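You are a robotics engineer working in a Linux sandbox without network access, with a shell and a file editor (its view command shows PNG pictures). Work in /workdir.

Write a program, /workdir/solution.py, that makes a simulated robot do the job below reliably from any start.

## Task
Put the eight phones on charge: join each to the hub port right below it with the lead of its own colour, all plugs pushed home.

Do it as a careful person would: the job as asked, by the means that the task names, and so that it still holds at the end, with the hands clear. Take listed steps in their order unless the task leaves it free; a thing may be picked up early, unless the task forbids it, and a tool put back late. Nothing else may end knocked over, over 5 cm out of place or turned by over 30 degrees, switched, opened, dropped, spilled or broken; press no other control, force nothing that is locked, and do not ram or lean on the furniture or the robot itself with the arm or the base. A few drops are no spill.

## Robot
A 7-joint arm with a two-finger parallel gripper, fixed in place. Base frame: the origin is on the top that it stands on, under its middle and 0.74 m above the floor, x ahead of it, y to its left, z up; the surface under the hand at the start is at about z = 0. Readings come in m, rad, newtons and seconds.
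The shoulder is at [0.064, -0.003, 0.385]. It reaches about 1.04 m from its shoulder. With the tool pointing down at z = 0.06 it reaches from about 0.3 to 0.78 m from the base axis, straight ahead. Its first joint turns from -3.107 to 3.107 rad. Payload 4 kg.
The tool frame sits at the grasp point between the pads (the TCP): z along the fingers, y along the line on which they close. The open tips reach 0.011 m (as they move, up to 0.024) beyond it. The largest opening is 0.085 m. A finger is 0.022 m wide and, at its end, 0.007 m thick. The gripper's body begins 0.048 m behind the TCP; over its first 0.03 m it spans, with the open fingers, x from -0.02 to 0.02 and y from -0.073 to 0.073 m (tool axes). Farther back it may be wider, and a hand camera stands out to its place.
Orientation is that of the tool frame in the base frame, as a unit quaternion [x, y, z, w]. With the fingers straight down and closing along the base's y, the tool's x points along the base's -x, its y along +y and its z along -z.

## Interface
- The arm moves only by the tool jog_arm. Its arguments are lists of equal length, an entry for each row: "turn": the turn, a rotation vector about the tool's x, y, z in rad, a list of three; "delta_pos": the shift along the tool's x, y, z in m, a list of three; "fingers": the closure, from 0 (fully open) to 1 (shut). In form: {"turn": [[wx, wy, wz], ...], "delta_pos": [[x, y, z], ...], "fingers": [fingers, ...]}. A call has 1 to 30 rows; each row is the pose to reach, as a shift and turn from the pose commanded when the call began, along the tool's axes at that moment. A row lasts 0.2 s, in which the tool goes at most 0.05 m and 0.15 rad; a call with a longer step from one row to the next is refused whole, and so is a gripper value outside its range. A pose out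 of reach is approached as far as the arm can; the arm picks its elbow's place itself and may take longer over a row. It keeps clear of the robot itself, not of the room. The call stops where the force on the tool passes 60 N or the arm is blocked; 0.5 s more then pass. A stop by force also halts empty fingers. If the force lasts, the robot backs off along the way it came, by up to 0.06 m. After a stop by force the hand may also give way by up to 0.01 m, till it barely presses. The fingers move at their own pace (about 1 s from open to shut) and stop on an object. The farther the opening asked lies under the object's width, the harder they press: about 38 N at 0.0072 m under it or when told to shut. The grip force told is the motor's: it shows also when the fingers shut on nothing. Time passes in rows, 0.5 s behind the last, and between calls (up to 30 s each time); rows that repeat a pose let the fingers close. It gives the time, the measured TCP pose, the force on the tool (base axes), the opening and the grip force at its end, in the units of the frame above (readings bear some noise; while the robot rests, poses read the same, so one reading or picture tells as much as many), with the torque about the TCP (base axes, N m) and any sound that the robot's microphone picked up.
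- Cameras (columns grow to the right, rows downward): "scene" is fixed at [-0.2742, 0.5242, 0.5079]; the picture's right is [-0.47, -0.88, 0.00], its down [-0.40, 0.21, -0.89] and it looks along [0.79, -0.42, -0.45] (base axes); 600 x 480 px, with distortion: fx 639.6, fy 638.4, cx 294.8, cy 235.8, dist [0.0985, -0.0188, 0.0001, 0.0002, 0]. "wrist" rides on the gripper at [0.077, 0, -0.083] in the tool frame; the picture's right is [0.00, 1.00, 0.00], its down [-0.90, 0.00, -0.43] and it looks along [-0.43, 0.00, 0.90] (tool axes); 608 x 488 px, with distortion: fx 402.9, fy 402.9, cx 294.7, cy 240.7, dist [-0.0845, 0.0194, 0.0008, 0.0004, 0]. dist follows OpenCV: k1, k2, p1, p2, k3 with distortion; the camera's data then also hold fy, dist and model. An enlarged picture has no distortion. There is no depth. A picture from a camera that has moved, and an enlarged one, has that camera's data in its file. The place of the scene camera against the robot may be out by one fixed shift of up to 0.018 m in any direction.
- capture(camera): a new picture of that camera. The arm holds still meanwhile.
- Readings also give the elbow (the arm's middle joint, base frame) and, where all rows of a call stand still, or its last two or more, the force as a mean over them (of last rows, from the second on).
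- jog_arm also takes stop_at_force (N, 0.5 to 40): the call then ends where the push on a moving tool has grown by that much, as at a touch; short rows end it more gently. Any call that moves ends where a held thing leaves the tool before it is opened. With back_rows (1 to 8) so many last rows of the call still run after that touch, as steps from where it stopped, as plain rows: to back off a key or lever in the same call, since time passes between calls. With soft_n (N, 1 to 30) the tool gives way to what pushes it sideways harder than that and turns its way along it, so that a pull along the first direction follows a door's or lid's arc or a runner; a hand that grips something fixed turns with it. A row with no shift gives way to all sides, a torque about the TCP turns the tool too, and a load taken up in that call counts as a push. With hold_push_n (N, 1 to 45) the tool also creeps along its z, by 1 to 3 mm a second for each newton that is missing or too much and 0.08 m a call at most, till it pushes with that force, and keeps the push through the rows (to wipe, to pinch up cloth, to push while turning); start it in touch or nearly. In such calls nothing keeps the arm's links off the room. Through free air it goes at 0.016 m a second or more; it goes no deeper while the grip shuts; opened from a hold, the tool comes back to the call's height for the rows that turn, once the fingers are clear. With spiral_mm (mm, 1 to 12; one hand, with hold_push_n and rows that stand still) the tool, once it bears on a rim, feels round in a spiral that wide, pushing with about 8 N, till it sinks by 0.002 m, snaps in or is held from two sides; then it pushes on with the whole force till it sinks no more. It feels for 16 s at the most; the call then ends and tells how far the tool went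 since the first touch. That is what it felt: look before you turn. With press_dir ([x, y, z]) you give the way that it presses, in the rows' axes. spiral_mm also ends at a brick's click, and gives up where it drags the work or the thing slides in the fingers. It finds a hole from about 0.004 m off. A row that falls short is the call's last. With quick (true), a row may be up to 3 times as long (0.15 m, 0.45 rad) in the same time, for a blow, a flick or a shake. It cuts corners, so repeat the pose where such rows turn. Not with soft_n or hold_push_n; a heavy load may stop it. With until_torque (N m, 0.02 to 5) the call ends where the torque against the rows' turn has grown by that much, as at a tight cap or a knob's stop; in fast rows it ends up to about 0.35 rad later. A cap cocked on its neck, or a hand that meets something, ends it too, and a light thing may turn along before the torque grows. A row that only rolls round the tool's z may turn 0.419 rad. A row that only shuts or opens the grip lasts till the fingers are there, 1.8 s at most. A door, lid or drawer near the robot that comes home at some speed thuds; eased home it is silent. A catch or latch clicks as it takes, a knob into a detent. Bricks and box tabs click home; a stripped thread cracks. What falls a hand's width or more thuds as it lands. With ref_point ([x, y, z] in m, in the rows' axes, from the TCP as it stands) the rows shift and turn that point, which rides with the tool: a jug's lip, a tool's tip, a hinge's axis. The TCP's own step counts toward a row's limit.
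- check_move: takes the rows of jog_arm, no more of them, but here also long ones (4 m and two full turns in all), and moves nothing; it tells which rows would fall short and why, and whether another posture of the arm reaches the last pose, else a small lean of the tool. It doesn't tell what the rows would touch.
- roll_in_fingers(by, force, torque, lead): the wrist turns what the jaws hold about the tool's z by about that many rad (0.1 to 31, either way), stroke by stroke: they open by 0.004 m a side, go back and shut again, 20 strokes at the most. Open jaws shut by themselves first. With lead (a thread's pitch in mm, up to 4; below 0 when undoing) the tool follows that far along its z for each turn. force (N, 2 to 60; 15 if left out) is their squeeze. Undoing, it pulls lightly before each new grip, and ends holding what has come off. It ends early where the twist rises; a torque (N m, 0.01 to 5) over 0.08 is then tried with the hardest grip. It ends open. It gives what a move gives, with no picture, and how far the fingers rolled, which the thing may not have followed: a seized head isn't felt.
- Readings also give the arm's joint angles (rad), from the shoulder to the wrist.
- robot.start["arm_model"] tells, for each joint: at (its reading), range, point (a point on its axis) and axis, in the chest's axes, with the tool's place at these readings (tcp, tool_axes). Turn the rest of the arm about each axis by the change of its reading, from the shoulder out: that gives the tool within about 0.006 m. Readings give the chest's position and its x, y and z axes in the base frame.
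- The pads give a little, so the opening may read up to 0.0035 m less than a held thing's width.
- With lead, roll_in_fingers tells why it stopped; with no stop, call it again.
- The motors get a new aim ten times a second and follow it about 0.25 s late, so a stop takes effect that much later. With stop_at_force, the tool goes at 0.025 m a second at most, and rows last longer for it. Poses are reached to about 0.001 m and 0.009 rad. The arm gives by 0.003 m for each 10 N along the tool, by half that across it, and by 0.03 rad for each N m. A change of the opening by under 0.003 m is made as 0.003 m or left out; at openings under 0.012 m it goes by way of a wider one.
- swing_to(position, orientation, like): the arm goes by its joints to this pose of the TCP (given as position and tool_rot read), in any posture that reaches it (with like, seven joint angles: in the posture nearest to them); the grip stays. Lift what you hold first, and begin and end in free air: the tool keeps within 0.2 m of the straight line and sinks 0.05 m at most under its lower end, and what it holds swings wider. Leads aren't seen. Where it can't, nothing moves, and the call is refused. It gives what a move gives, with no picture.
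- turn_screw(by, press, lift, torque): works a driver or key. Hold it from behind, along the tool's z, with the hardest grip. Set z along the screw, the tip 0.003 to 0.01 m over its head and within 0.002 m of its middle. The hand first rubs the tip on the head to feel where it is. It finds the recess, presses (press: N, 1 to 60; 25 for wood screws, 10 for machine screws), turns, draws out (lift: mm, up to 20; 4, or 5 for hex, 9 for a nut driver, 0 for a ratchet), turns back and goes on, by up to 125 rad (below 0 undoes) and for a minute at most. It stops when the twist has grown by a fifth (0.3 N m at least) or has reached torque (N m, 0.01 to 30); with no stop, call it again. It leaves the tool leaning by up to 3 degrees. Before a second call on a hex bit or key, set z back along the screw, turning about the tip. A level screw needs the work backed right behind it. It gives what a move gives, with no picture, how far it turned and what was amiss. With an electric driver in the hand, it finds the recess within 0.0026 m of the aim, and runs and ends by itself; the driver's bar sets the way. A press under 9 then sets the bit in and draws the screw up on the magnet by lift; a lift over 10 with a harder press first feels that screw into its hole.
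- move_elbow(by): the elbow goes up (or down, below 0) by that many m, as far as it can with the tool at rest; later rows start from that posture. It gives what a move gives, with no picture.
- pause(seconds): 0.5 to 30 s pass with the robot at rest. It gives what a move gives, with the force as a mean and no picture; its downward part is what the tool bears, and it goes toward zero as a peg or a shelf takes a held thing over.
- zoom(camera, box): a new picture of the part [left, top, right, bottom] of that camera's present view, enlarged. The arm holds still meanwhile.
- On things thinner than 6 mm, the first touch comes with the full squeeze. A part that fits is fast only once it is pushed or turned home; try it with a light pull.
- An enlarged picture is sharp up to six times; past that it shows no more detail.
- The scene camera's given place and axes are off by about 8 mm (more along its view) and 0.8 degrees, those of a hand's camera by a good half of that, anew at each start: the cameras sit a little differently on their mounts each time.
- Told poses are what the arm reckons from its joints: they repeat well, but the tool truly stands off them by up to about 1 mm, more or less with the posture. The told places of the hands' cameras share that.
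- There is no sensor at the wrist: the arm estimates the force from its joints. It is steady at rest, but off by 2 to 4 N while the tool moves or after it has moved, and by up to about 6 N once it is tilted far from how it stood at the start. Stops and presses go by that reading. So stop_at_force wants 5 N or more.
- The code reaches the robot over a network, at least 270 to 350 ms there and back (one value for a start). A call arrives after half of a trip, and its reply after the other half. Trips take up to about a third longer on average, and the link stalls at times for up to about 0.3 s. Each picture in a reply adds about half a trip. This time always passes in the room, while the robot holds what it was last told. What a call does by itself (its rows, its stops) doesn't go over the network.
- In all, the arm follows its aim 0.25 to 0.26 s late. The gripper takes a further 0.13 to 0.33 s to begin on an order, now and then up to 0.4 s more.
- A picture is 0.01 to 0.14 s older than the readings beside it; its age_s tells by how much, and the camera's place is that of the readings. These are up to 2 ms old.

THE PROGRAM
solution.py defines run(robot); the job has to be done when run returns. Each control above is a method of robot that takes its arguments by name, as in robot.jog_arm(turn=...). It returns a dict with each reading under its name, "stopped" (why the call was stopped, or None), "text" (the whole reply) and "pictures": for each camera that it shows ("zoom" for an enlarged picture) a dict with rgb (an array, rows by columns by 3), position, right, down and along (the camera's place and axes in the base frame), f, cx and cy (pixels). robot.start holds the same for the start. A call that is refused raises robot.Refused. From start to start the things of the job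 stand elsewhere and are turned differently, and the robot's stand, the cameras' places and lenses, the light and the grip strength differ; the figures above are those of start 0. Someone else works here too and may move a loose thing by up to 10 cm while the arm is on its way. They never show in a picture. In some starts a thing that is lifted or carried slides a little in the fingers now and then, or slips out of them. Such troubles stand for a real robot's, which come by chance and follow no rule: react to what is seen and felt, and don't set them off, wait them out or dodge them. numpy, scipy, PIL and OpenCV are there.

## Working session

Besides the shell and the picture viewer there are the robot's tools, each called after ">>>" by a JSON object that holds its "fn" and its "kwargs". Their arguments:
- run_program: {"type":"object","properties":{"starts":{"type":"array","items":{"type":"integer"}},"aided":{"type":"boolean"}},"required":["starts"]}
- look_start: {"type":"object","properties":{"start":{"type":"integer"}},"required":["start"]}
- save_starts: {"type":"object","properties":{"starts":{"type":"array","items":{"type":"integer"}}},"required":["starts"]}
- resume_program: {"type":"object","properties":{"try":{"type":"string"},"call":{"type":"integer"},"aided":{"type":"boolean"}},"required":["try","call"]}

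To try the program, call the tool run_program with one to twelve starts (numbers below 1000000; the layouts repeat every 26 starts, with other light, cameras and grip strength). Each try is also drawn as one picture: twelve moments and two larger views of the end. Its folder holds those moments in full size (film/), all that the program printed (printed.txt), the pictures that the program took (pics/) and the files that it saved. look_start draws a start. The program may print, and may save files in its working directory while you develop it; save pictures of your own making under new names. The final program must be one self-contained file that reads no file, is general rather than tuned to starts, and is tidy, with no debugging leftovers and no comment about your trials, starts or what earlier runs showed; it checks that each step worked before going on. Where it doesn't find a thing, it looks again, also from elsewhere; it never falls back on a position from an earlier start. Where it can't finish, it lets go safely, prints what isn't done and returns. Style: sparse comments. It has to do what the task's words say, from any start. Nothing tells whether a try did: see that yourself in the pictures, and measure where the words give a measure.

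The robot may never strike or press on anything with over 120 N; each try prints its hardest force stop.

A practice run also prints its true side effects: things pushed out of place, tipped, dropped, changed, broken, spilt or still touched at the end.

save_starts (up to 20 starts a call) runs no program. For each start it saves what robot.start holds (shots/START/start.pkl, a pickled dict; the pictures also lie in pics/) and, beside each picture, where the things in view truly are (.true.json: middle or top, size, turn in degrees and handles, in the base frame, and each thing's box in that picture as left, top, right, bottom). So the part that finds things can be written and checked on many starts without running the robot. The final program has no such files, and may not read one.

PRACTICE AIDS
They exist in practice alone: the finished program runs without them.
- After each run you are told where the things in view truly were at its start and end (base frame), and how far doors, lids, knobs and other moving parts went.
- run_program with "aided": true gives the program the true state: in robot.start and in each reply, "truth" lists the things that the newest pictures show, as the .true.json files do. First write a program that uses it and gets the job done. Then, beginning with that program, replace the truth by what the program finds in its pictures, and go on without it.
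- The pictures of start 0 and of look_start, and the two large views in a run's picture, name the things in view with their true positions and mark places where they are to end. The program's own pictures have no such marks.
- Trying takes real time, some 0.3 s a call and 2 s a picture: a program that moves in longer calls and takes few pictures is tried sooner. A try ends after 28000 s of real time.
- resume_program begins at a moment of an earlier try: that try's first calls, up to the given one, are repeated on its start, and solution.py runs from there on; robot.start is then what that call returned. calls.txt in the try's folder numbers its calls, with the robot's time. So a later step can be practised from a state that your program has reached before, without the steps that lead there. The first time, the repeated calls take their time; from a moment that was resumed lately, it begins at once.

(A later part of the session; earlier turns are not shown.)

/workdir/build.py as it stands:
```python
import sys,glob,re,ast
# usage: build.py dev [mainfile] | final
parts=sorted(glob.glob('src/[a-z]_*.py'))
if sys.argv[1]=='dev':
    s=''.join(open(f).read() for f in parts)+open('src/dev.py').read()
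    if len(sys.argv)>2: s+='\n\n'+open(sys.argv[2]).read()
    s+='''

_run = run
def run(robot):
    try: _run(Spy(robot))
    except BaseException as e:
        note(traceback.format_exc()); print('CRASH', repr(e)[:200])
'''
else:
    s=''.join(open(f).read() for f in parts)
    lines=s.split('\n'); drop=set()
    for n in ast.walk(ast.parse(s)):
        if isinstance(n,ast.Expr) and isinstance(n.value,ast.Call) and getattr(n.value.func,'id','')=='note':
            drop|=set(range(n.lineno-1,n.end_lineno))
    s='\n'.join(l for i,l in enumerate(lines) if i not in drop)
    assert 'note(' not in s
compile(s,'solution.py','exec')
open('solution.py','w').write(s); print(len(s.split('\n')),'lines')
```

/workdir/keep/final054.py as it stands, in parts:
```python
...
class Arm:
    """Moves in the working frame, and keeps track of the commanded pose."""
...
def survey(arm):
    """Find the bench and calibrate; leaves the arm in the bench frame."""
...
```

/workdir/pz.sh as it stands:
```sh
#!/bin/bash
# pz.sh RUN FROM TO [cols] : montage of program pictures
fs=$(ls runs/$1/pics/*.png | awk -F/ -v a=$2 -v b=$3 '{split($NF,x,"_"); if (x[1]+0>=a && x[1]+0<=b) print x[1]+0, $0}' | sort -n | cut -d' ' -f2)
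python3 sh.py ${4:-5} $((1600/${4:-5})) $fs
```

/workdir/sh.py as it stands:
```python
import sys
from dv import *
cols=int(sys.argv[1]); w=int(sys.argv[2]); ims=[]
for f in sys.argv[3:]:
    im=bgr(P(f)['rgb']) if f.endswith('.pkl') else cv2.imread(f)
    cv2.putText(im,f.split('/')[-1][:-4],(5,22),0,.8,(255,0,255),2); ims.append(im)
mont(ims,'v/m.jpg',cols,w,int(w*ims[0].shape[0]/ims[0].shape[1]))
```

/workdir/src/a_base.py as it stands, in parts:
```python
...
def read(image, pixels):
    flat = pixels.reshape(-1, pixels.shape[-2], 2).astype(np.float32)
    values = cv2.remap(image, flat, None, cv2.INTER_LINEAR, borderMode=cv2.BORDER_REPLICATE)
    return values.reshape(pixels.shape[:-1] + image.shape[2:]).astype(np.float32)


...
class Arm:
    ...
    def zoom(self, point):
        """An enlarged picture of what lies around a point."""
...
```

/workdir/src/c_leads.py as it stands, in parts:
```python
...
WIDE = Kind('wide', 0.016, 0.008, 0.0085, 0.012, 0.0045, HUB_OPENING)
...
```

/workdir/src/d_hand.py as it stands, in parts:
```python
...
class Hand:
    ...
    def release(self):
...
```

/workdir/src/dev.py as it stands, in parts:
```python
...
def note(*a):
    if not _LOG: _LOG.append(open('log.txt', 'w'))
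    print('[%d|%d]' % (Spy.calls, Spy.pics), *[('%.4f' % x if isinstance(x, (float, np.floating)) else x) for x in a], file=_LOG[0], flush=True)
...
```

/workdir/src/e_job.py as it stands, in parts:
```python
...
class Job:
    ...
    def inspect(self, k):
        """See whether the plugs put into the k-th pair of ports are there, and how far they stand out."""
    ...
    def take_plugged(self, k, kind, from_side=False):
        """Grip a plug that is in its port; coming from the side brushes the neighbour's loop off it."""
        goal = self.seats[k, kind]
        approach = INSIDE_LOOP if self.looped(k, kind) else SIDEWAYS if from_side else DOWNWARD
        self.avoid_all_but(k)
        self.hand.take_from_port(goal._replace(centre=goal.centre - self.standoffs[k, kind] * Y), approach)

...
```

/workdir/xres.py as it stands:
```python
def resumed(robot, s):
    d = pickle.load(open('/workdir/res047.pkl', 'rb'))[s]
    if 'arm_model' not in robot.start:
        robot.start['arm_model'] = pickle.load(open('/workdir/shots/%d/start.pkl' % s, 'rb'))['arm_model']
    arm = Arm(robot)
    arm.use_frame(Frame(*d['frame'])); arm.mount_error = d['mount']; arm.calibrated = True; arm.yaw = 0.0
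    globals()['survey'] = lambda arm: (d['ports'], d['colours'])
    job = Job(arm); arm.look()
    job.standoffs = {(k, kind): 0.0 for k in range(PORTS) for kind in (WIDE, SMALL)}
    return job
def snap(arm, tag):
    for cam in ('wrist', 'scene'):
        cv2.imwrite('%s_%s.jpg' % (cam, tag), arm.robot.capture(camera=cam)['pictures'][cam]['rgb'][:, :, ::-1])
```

View /workdir/v/m.jpg

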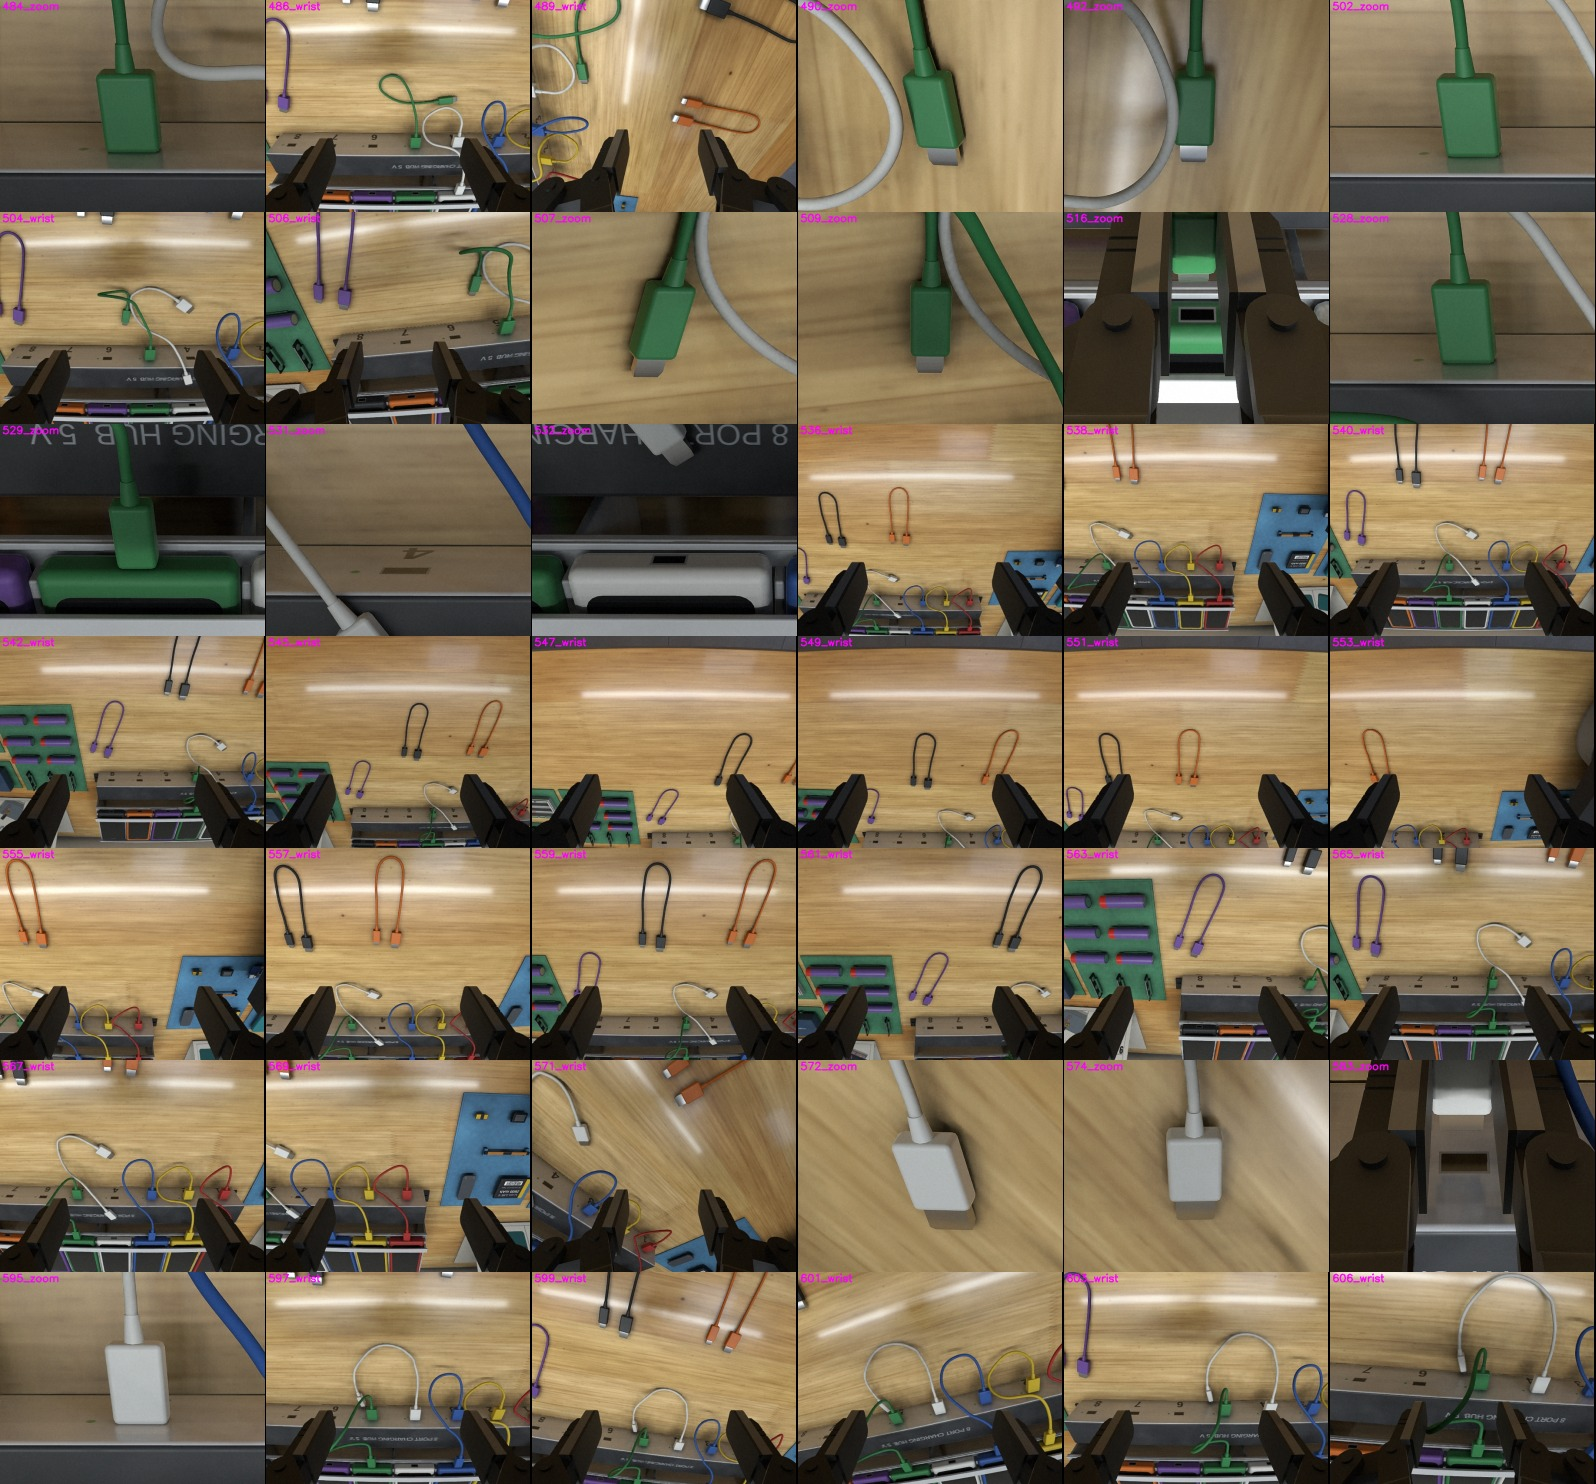

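```bash
cd /workdir && R=runs/055_start376/pics; python3 sh.py 4 400 $R/{456,458,460}_wrist.png $R/472_zoom.png $R/{486,504,597,606,618,620}_wrist.png $R/{621,623}_zoom.png $R/{629,631}_wrist.png $R/{632,634}_zoom.png; sed -n '420,640p' runs/055_start376/calls.txt | awk '{printf "%s:%s:%s ", $1,$2,substr($4,1,3)}' | cut -c1-100
```

```text
420:748.2:jog 421:754.7:jog 422:756.2:jog 423:756.6:zoo 424:758.3:jog 425:759.6:jog 426:761.5:jog 42
```

View /workdir/v/m.jpg

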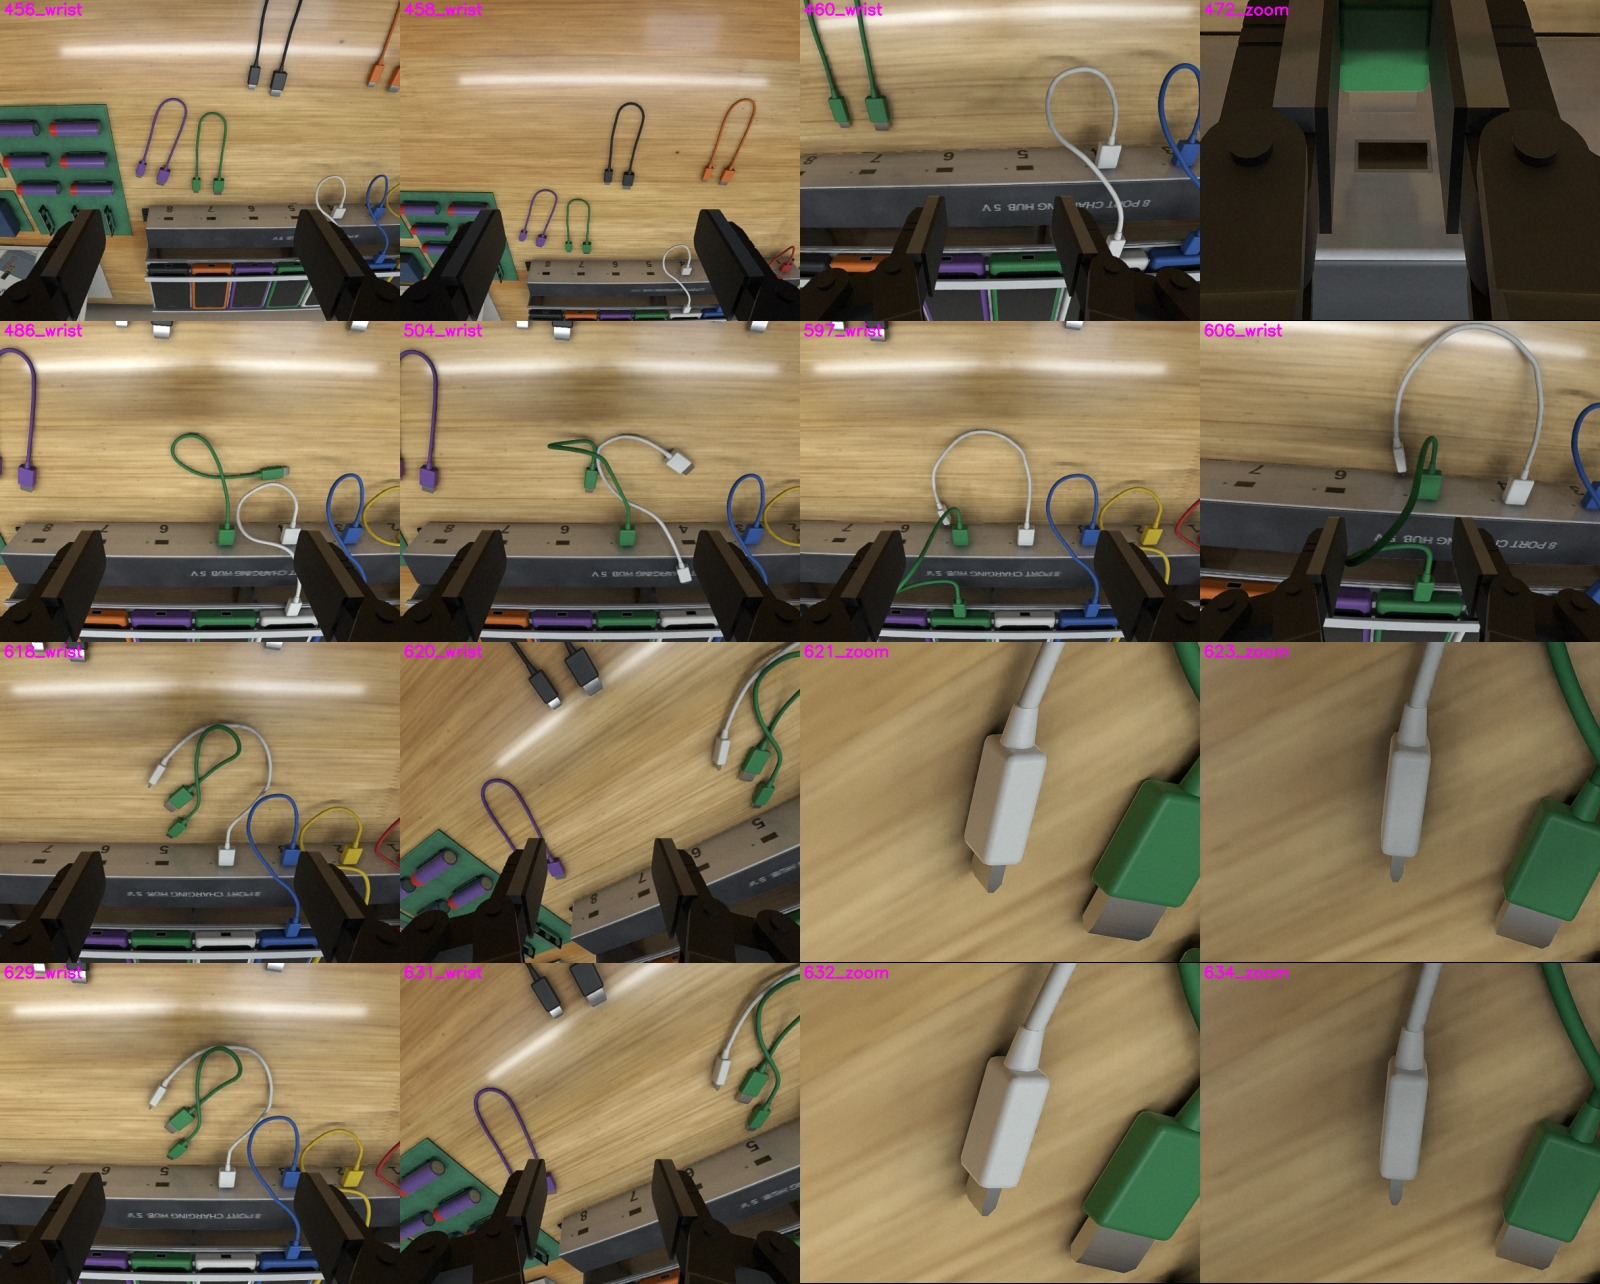

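```bash
cd /workdir && ./pz.sh 055_start376 639 749 6; awk '$1>=585 && $1<=625' runs/055_start376/calls.txt | tr '\n' ';'
```

```text
585 1019.5 s jog_arm;586 1021.6 s jog_arm;587 1024.2 s jog_arm;588 1026.5 s jog_arm;589 1028.6 s jog_arm;590 1029.9 s jog_arm;591 1032.2 s jog_arm;592 1032.5 s zoom;593 1034.8 s jog_arm;594 1035.3 s capture;595 1038.9 s jog_arm;596 1039.3 s capture;597 1040.0 s zoom;598 1041.9 s jog_arm;599 1042.3 s zoom;600 1044.7 s jog_arm;601 1045.9 s jog_arm;602 1048.0 s jog_arm;603 1048.5 s zoom;604 1051.0 s jog_arm;605 1051.4 s capture;606 1054.2 s jog_arm;607 1054.5 s capture;608 1055.2 s zoom;609 1057.1 s jog_arm;610 1057.5 s zoom;611 1059.9 s jog_arm;612 1061.3 s jog_arm;613 1063.4 s jog_arm;614 1063.8 s zoom;615 1065.5 s jog_arm;616 1067.7 s jog_arm;617 1069.3 s jog_arm;618 1071.7 s jog_arm;619 1074.2 s jog_arm;620 1075.4 s jog_arm;621 1077.6 s jog_arm;622 1078.0 s zoom;623 1079.6 s jog_arm;624 1080.0 s zoom;625 1080.6 s zoom;
```

View /workdir/v/m.jpg

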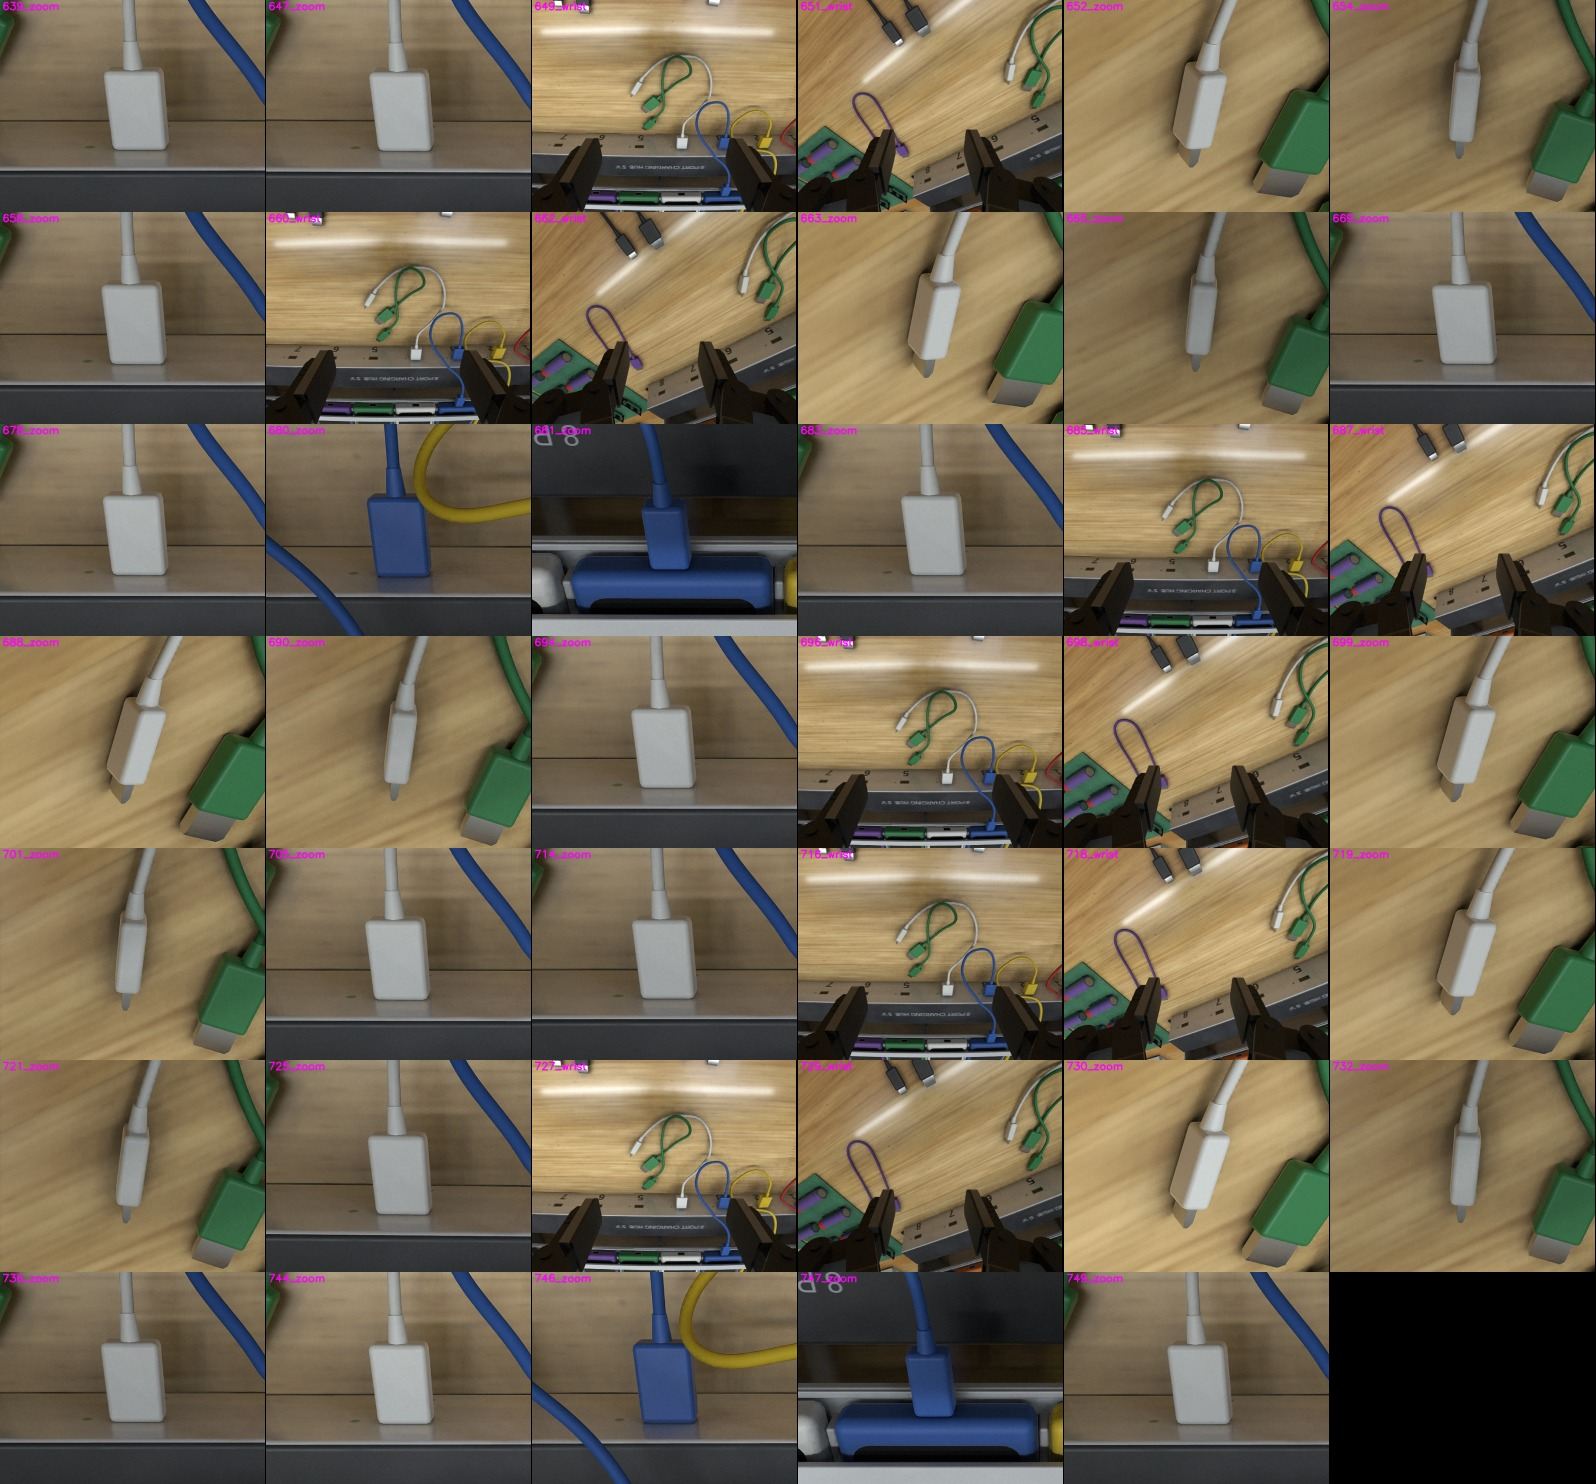

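>>> {"fn": "save_starts", "kwargs": {"starts": [376]}}

```text
shots/376: start.pkl, pics/000_scene.true.json, pics/000_wrist.true.json
```

```bash
cd /workdir && cat > recal.py <<'EOF'
"""recal.py RUN : rebuild the calibration of a final-build run from its saved pictures"""
import sys,glob,json,os,pickle,cv2,numpy as np
import importlib.util
spec=importlib.util.spec_from_file_location('S','keep/final054.py'); S=importlib.util.module_from_spec(spec); spec.loader.exec_module(S)
from scipy.spatial.transform import Rotation as R
run=sys.argv[1]; s=int(run.split('start')[1])
st=pickle.load(open('shots/%d/start.pkl'%s,'rb'))
w=st['pictures']['wrist']; A0=R.from_quat(st['tool_rot']).as_matrix()
C=A0.T@np.column_stack([w[k] for k in('right','down','along')]); c=A0.T@(np.array(w['position'])-st['position'])
num=lambda f:int(os.path.basename(f).split('_')[0])
fs=sorted([f for f in glob.glob('runs/%s/pics/*.png'%run) if num(f)>0],key=num)
calls=[l.split() for l in open('runs/%s/calls.txt'%run)]
pc=[int(l[0]) for l in calls if l[3] in('capture','zoom')]
assert len(pc)==len(fs),(len(pc),len(fs))
json.dump({num(f):n for f,n in zip(fs,pc)},open('runs/%s/map.json'%run,'w'))
class Fake:
    start=st; Refused=Exception; i=0
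    def load(s):
        p=json.load(open(fs[s.i][:-3]+'json')); p['rgb']=cv2.imread(fs[s.i])[:,:,::-1].copy()
        for k in('position','right','down','along'): p[k]=np.array(p[k])
        A=R.from_matrix(np.column_stack([p[k] for k in('right','down','along')])@C.T)
        return dict(st,position=p['position']-A.as_matrix()@c,tool_rot=A.as_quat(),stopped=None,pictures={'wrist':p})
    def swing_to(s,**k): return s.load()
    jog_arm=swing_to
    def capture(s,**k): o=s.load(); s.i+=1; return o
arm=S.Arm(Fake()); ports,colours=S.survey(arm)
d=pickle.load(open('res047.pkl','rb')); d[s]=dict(frame=(arm.frame.origin,arm.frame.yaw),mount=arm.mount_error,ports=ports,colours=colours)
pickle.dump(d,open('res047.pkl','wb')); print(d[s]['frame'],d[s]['mount'],arm.robot.i)
EOF
python3 recal.py 055_start376; python3 -c "
import json; m=json.load(open('runs/055_start376/map.json')); print({k:m[k] for k in '458 460 463 472 484 486 492 502 504 595 597 616 618 639 647'.split()})"
```

```text
(array([ 2.95803611e-01,  3.51053730e-01, -2.66644637e-04]), 8.884692142022832e-05) [-0.0015274  -0.00069109  0.00322294 -0.00400463  0.00040058 -0.00171371] 12
{'458': 410, '460': 412, '463': 415, '472': 423, '484': 435, '486': 437, '492': 442, '502': 452, '504': 454, '595': 542, '597': 544, '616': 562, '618': 564, '639': 584, '647': 592}
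```

```bash
cd /workdir && cat > x17.py <<'EOF'
exec(open('/workdir/xres.py').read())
def run(robot):
    job = resumed(robot, 376); hand, arm = job.hand, job.arm
    job.standoffs = {key: 0.0 for key in job.standoffs if key[0] < 3 or key == (3, WIDE)}
    job.inspect(3)
    for i, side in enumerate((True, False)):
        try:
            job.take_plugged(3, WIDE, from_side=side)
        except Setback as e:
            note('SETBACK', e)
        snap(arm, '%da' % i); arm.zoom(job.seats[3, WIDE].centre)
        hand.release(); job.inspect(3)
EOF
python3 build.py dev x17.py
```

```text
1743 lines
```

>>> {"fn": "resume_program", "kwargs": {"try": "055_start376", "call": 584, "aided": true}}

```text
start 376: the program ran to its end; ended at 1051 s after 24 calls; force stops 0; side effects: none; picture: runs/057_start376/film.png
truly, at the start (base frame, m): red charging lead middle [0.36, 0.151, 0.002]; wide red plug middle [0.341, 0.22, 0.004], turned 2.0 degrees; small red plug middle [0.375, 0.22, 0.004], turned 2.0 degrees; yellow charging lead middle [0.551, 0.177, 0.002]; wide yellow plug middle [0.546, 0.25, 0.004], turned -10.0 degrees; small yellow plug middle [0.579, 0.243, 0.004], turned -10.0 degrees; blue charging lead middle [0.263, 0.136, 0.002]; wide blue plug middle [0.268, 0.208, 0.004], turned -18.0 degrees; small blue plug middle [0.3, 0.196, 0.004], turned -18.0 degrees; white charging lead middle [0.404, 0.234, 0.002]; wide white plug middle [0.361, 0.293, 0.004], turned 23.0 degrees; small white plug middle [0.393, 0.305, 0.004], turned 23.0 degrees; green charging lead middle [0.696, 0.237, 0.002]; wide green plug middle [0.682, 0.308, 0.004], turned -2.0 degrees; small green plug middle [0.716, 0.305, 0.004], turned -2.0 degrees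; purple charging lead middle [0.758, 0.216, 0.002]
truly, at the end (base frame, m): red charging lead middle [0.32, 0.32, 0.047]; wide red plug middle [0.297, 0.342, 0.032], turned 0.0 degrees; small red plug middle [0.297, 0.395, 0.079], turned 0.0 degrees; yellow charging lead middle [0.387, 0.324, 0.045]; wide yellow plug middle [0.363, 0.342, 0.032], turned 0.0 degrees; small yellow plug middle [0.363, 0.395, 0.079], turned 0.0 degrees; blue charging lead middle [0.451, 0.313, 0.048]; wide blue plug middle [0.429, 0.342, 0.032], turned 0.0 degrees; small blue plug middle [0.429, 0.395, 0.079], turned 0.0 degrees; white charging lead middle [0.492, 0.253, 0.013]; wide white plug middle [0.495, 0.342, 0.032], turned -1.0 degrees; small white plug middle [0.564, 0.26, 0.006], turned -120.0 degrees; green charging lead middle [0.515, 0.252, 0.013]; wide green plug middle [0.542, 0.289, 0.004], turned -46.0 degrees; small green plug middle [0.546, 0.326, 0.006], turned -37.0 degrees; purple charging lead middle [0.758, 0.216, 0.002]
```

```bash
cd /workdir && cat runs/056_start376/log.txt | cut -c1-200; R=runs/056_start376; python3 sh.py 3 530 $R/wrist_0a.jpg $R/p003.pkl $R/scene_0a.jpg $R/wrist_1a.jpg $R/p005.pkl $R/scene_1a.jpg
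```

```text
cat: runs/056_start376/log.txt: No such file or directory
[ WARN:0@0.418] global loadsave.cpp:275 findDecoder imread_('runs/056_start376/wrist_0a.jpg'): can't open/read file: check file path/integrity
Traceback (most recent call last):
  File "/workdir/sh.py", line 5, in <module>
    im=bgr(P(f)['rgb']) if f.endswith('.pkl') else cv2.imread(f)
           ~^^^
  File "/workdir/dv.py", line 7, in P
    p=pickle.load(open(f,'rb'))
                  ~~~~^^^^^^^^
FileNotFoundError: [Errno 2] No such file or directory: 'runs/056_start376/p003.pkl'
```

View /workdir/v/m.jpg

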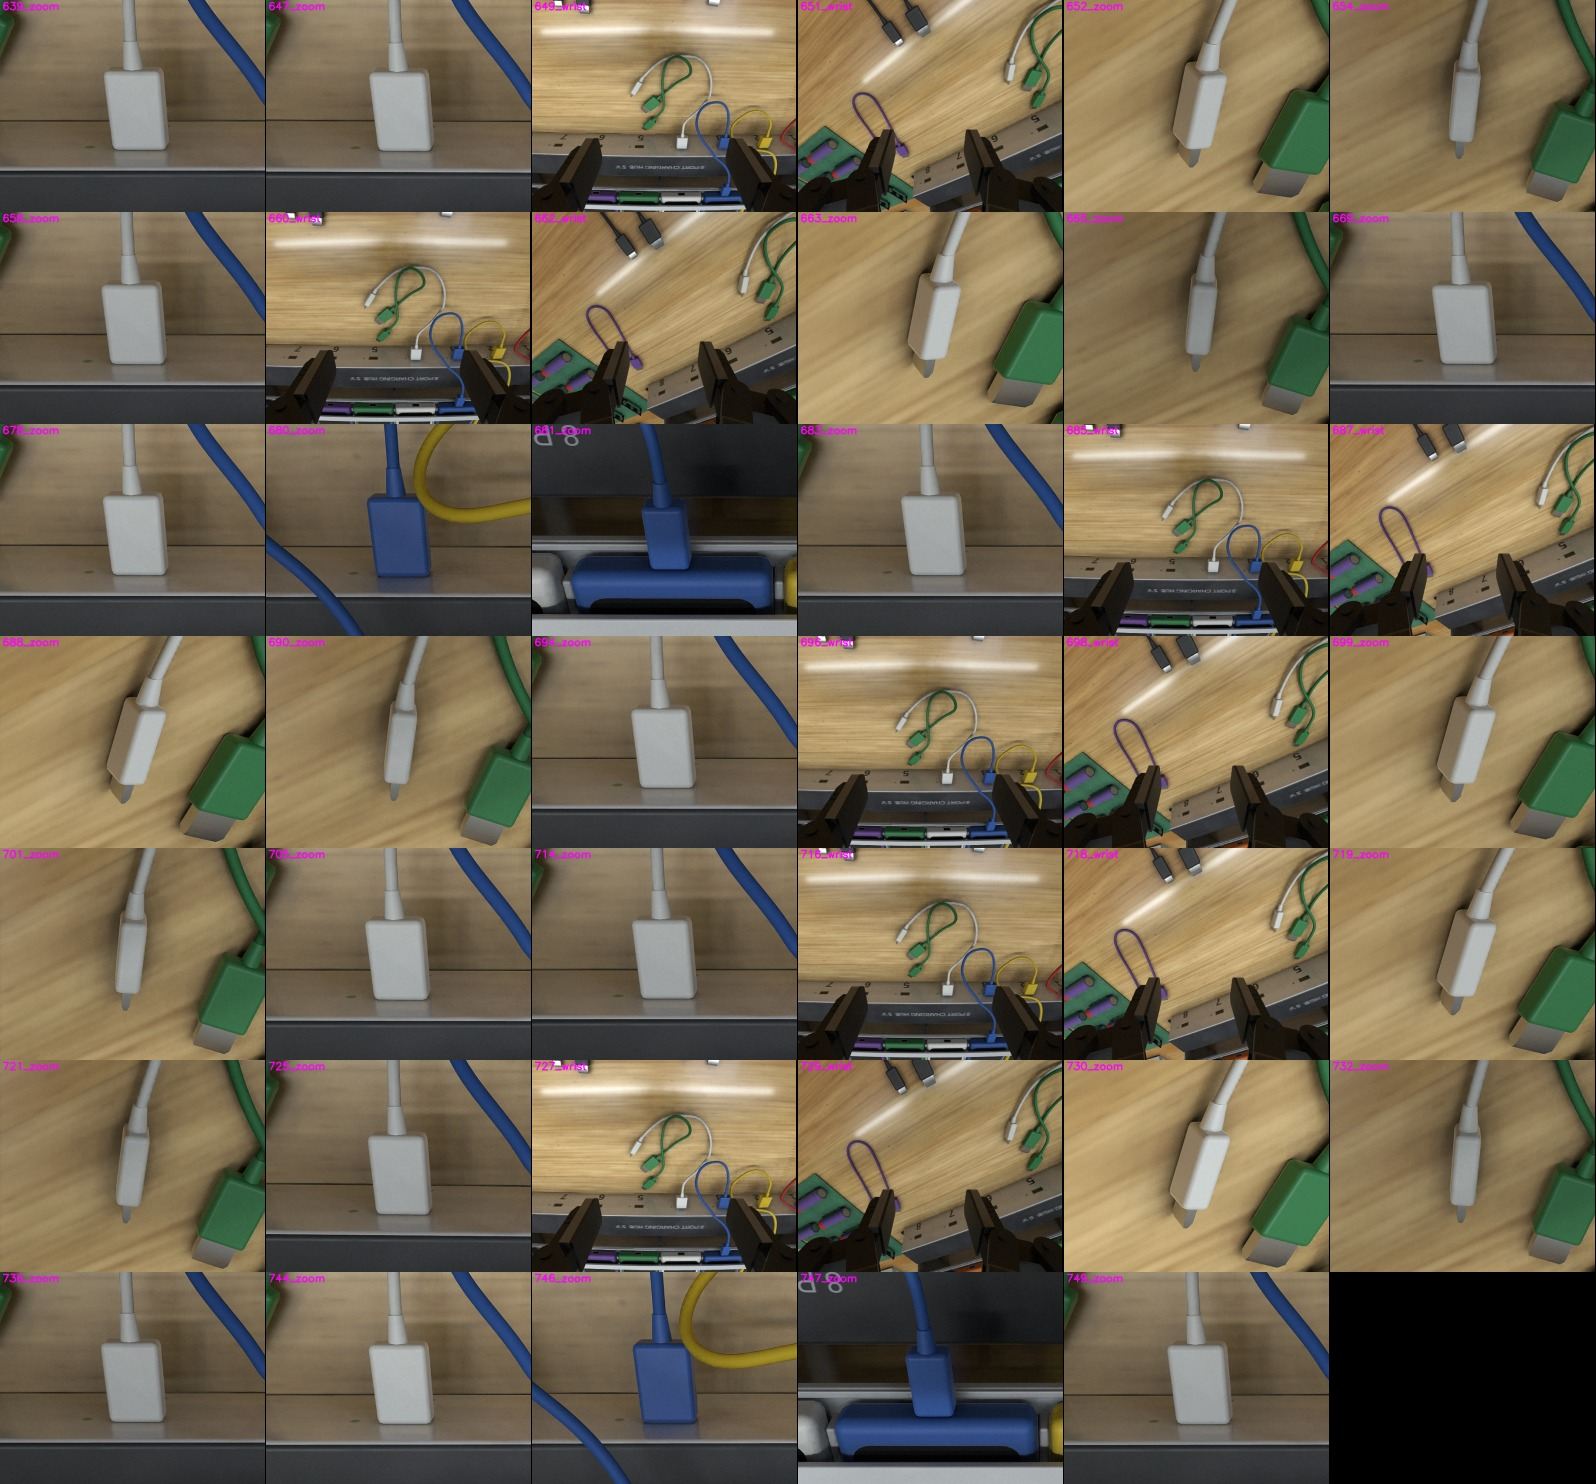

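```bash
cd /workdir && cat runs/057_start376/log.txt | cut -c1-200; R=runs/057_start376; python3 sh.py 2 500 $R/wrist_0a.jpg $R/p003.pkl $R/wrist_1a.jpg $R/p005.pkl
```

```text
[2|2] standoff wide 1.0400 0.3900 [-0.25  0.25  0.  ] False
[2|2] inspect 3 [-0.1, -1000.0]
[6|2] grip wide 0.0160 tilt 0.15 strain -0.206 [ 1.0999 -1.2001  2.7   ] [ 0.9943 -0.1618 -0.0099] [ 0.5  1.  -0.2  1.6  0.   0.5 -2.2]
[13|4] standoff wide 1.0100 0.3900 [-0.75  0.25  0.  ] False
[13|4] inspect 3 [0.3, -1000.0]
[17|4] grip wide 0.0160 tilt 0.15 strain -0.206 [3.7001 0.6997 3.5   ] [ 0.9942 -0.3517  0.5901] [ 0.5  1.  -0.2  1.6  0.   0.5 -2.1]
[24|6] standoff wide 1.0100 0.3900 [-0.5  0.   0. ] False
[24|6] inspect 3 [0.2, -1000.0]
```

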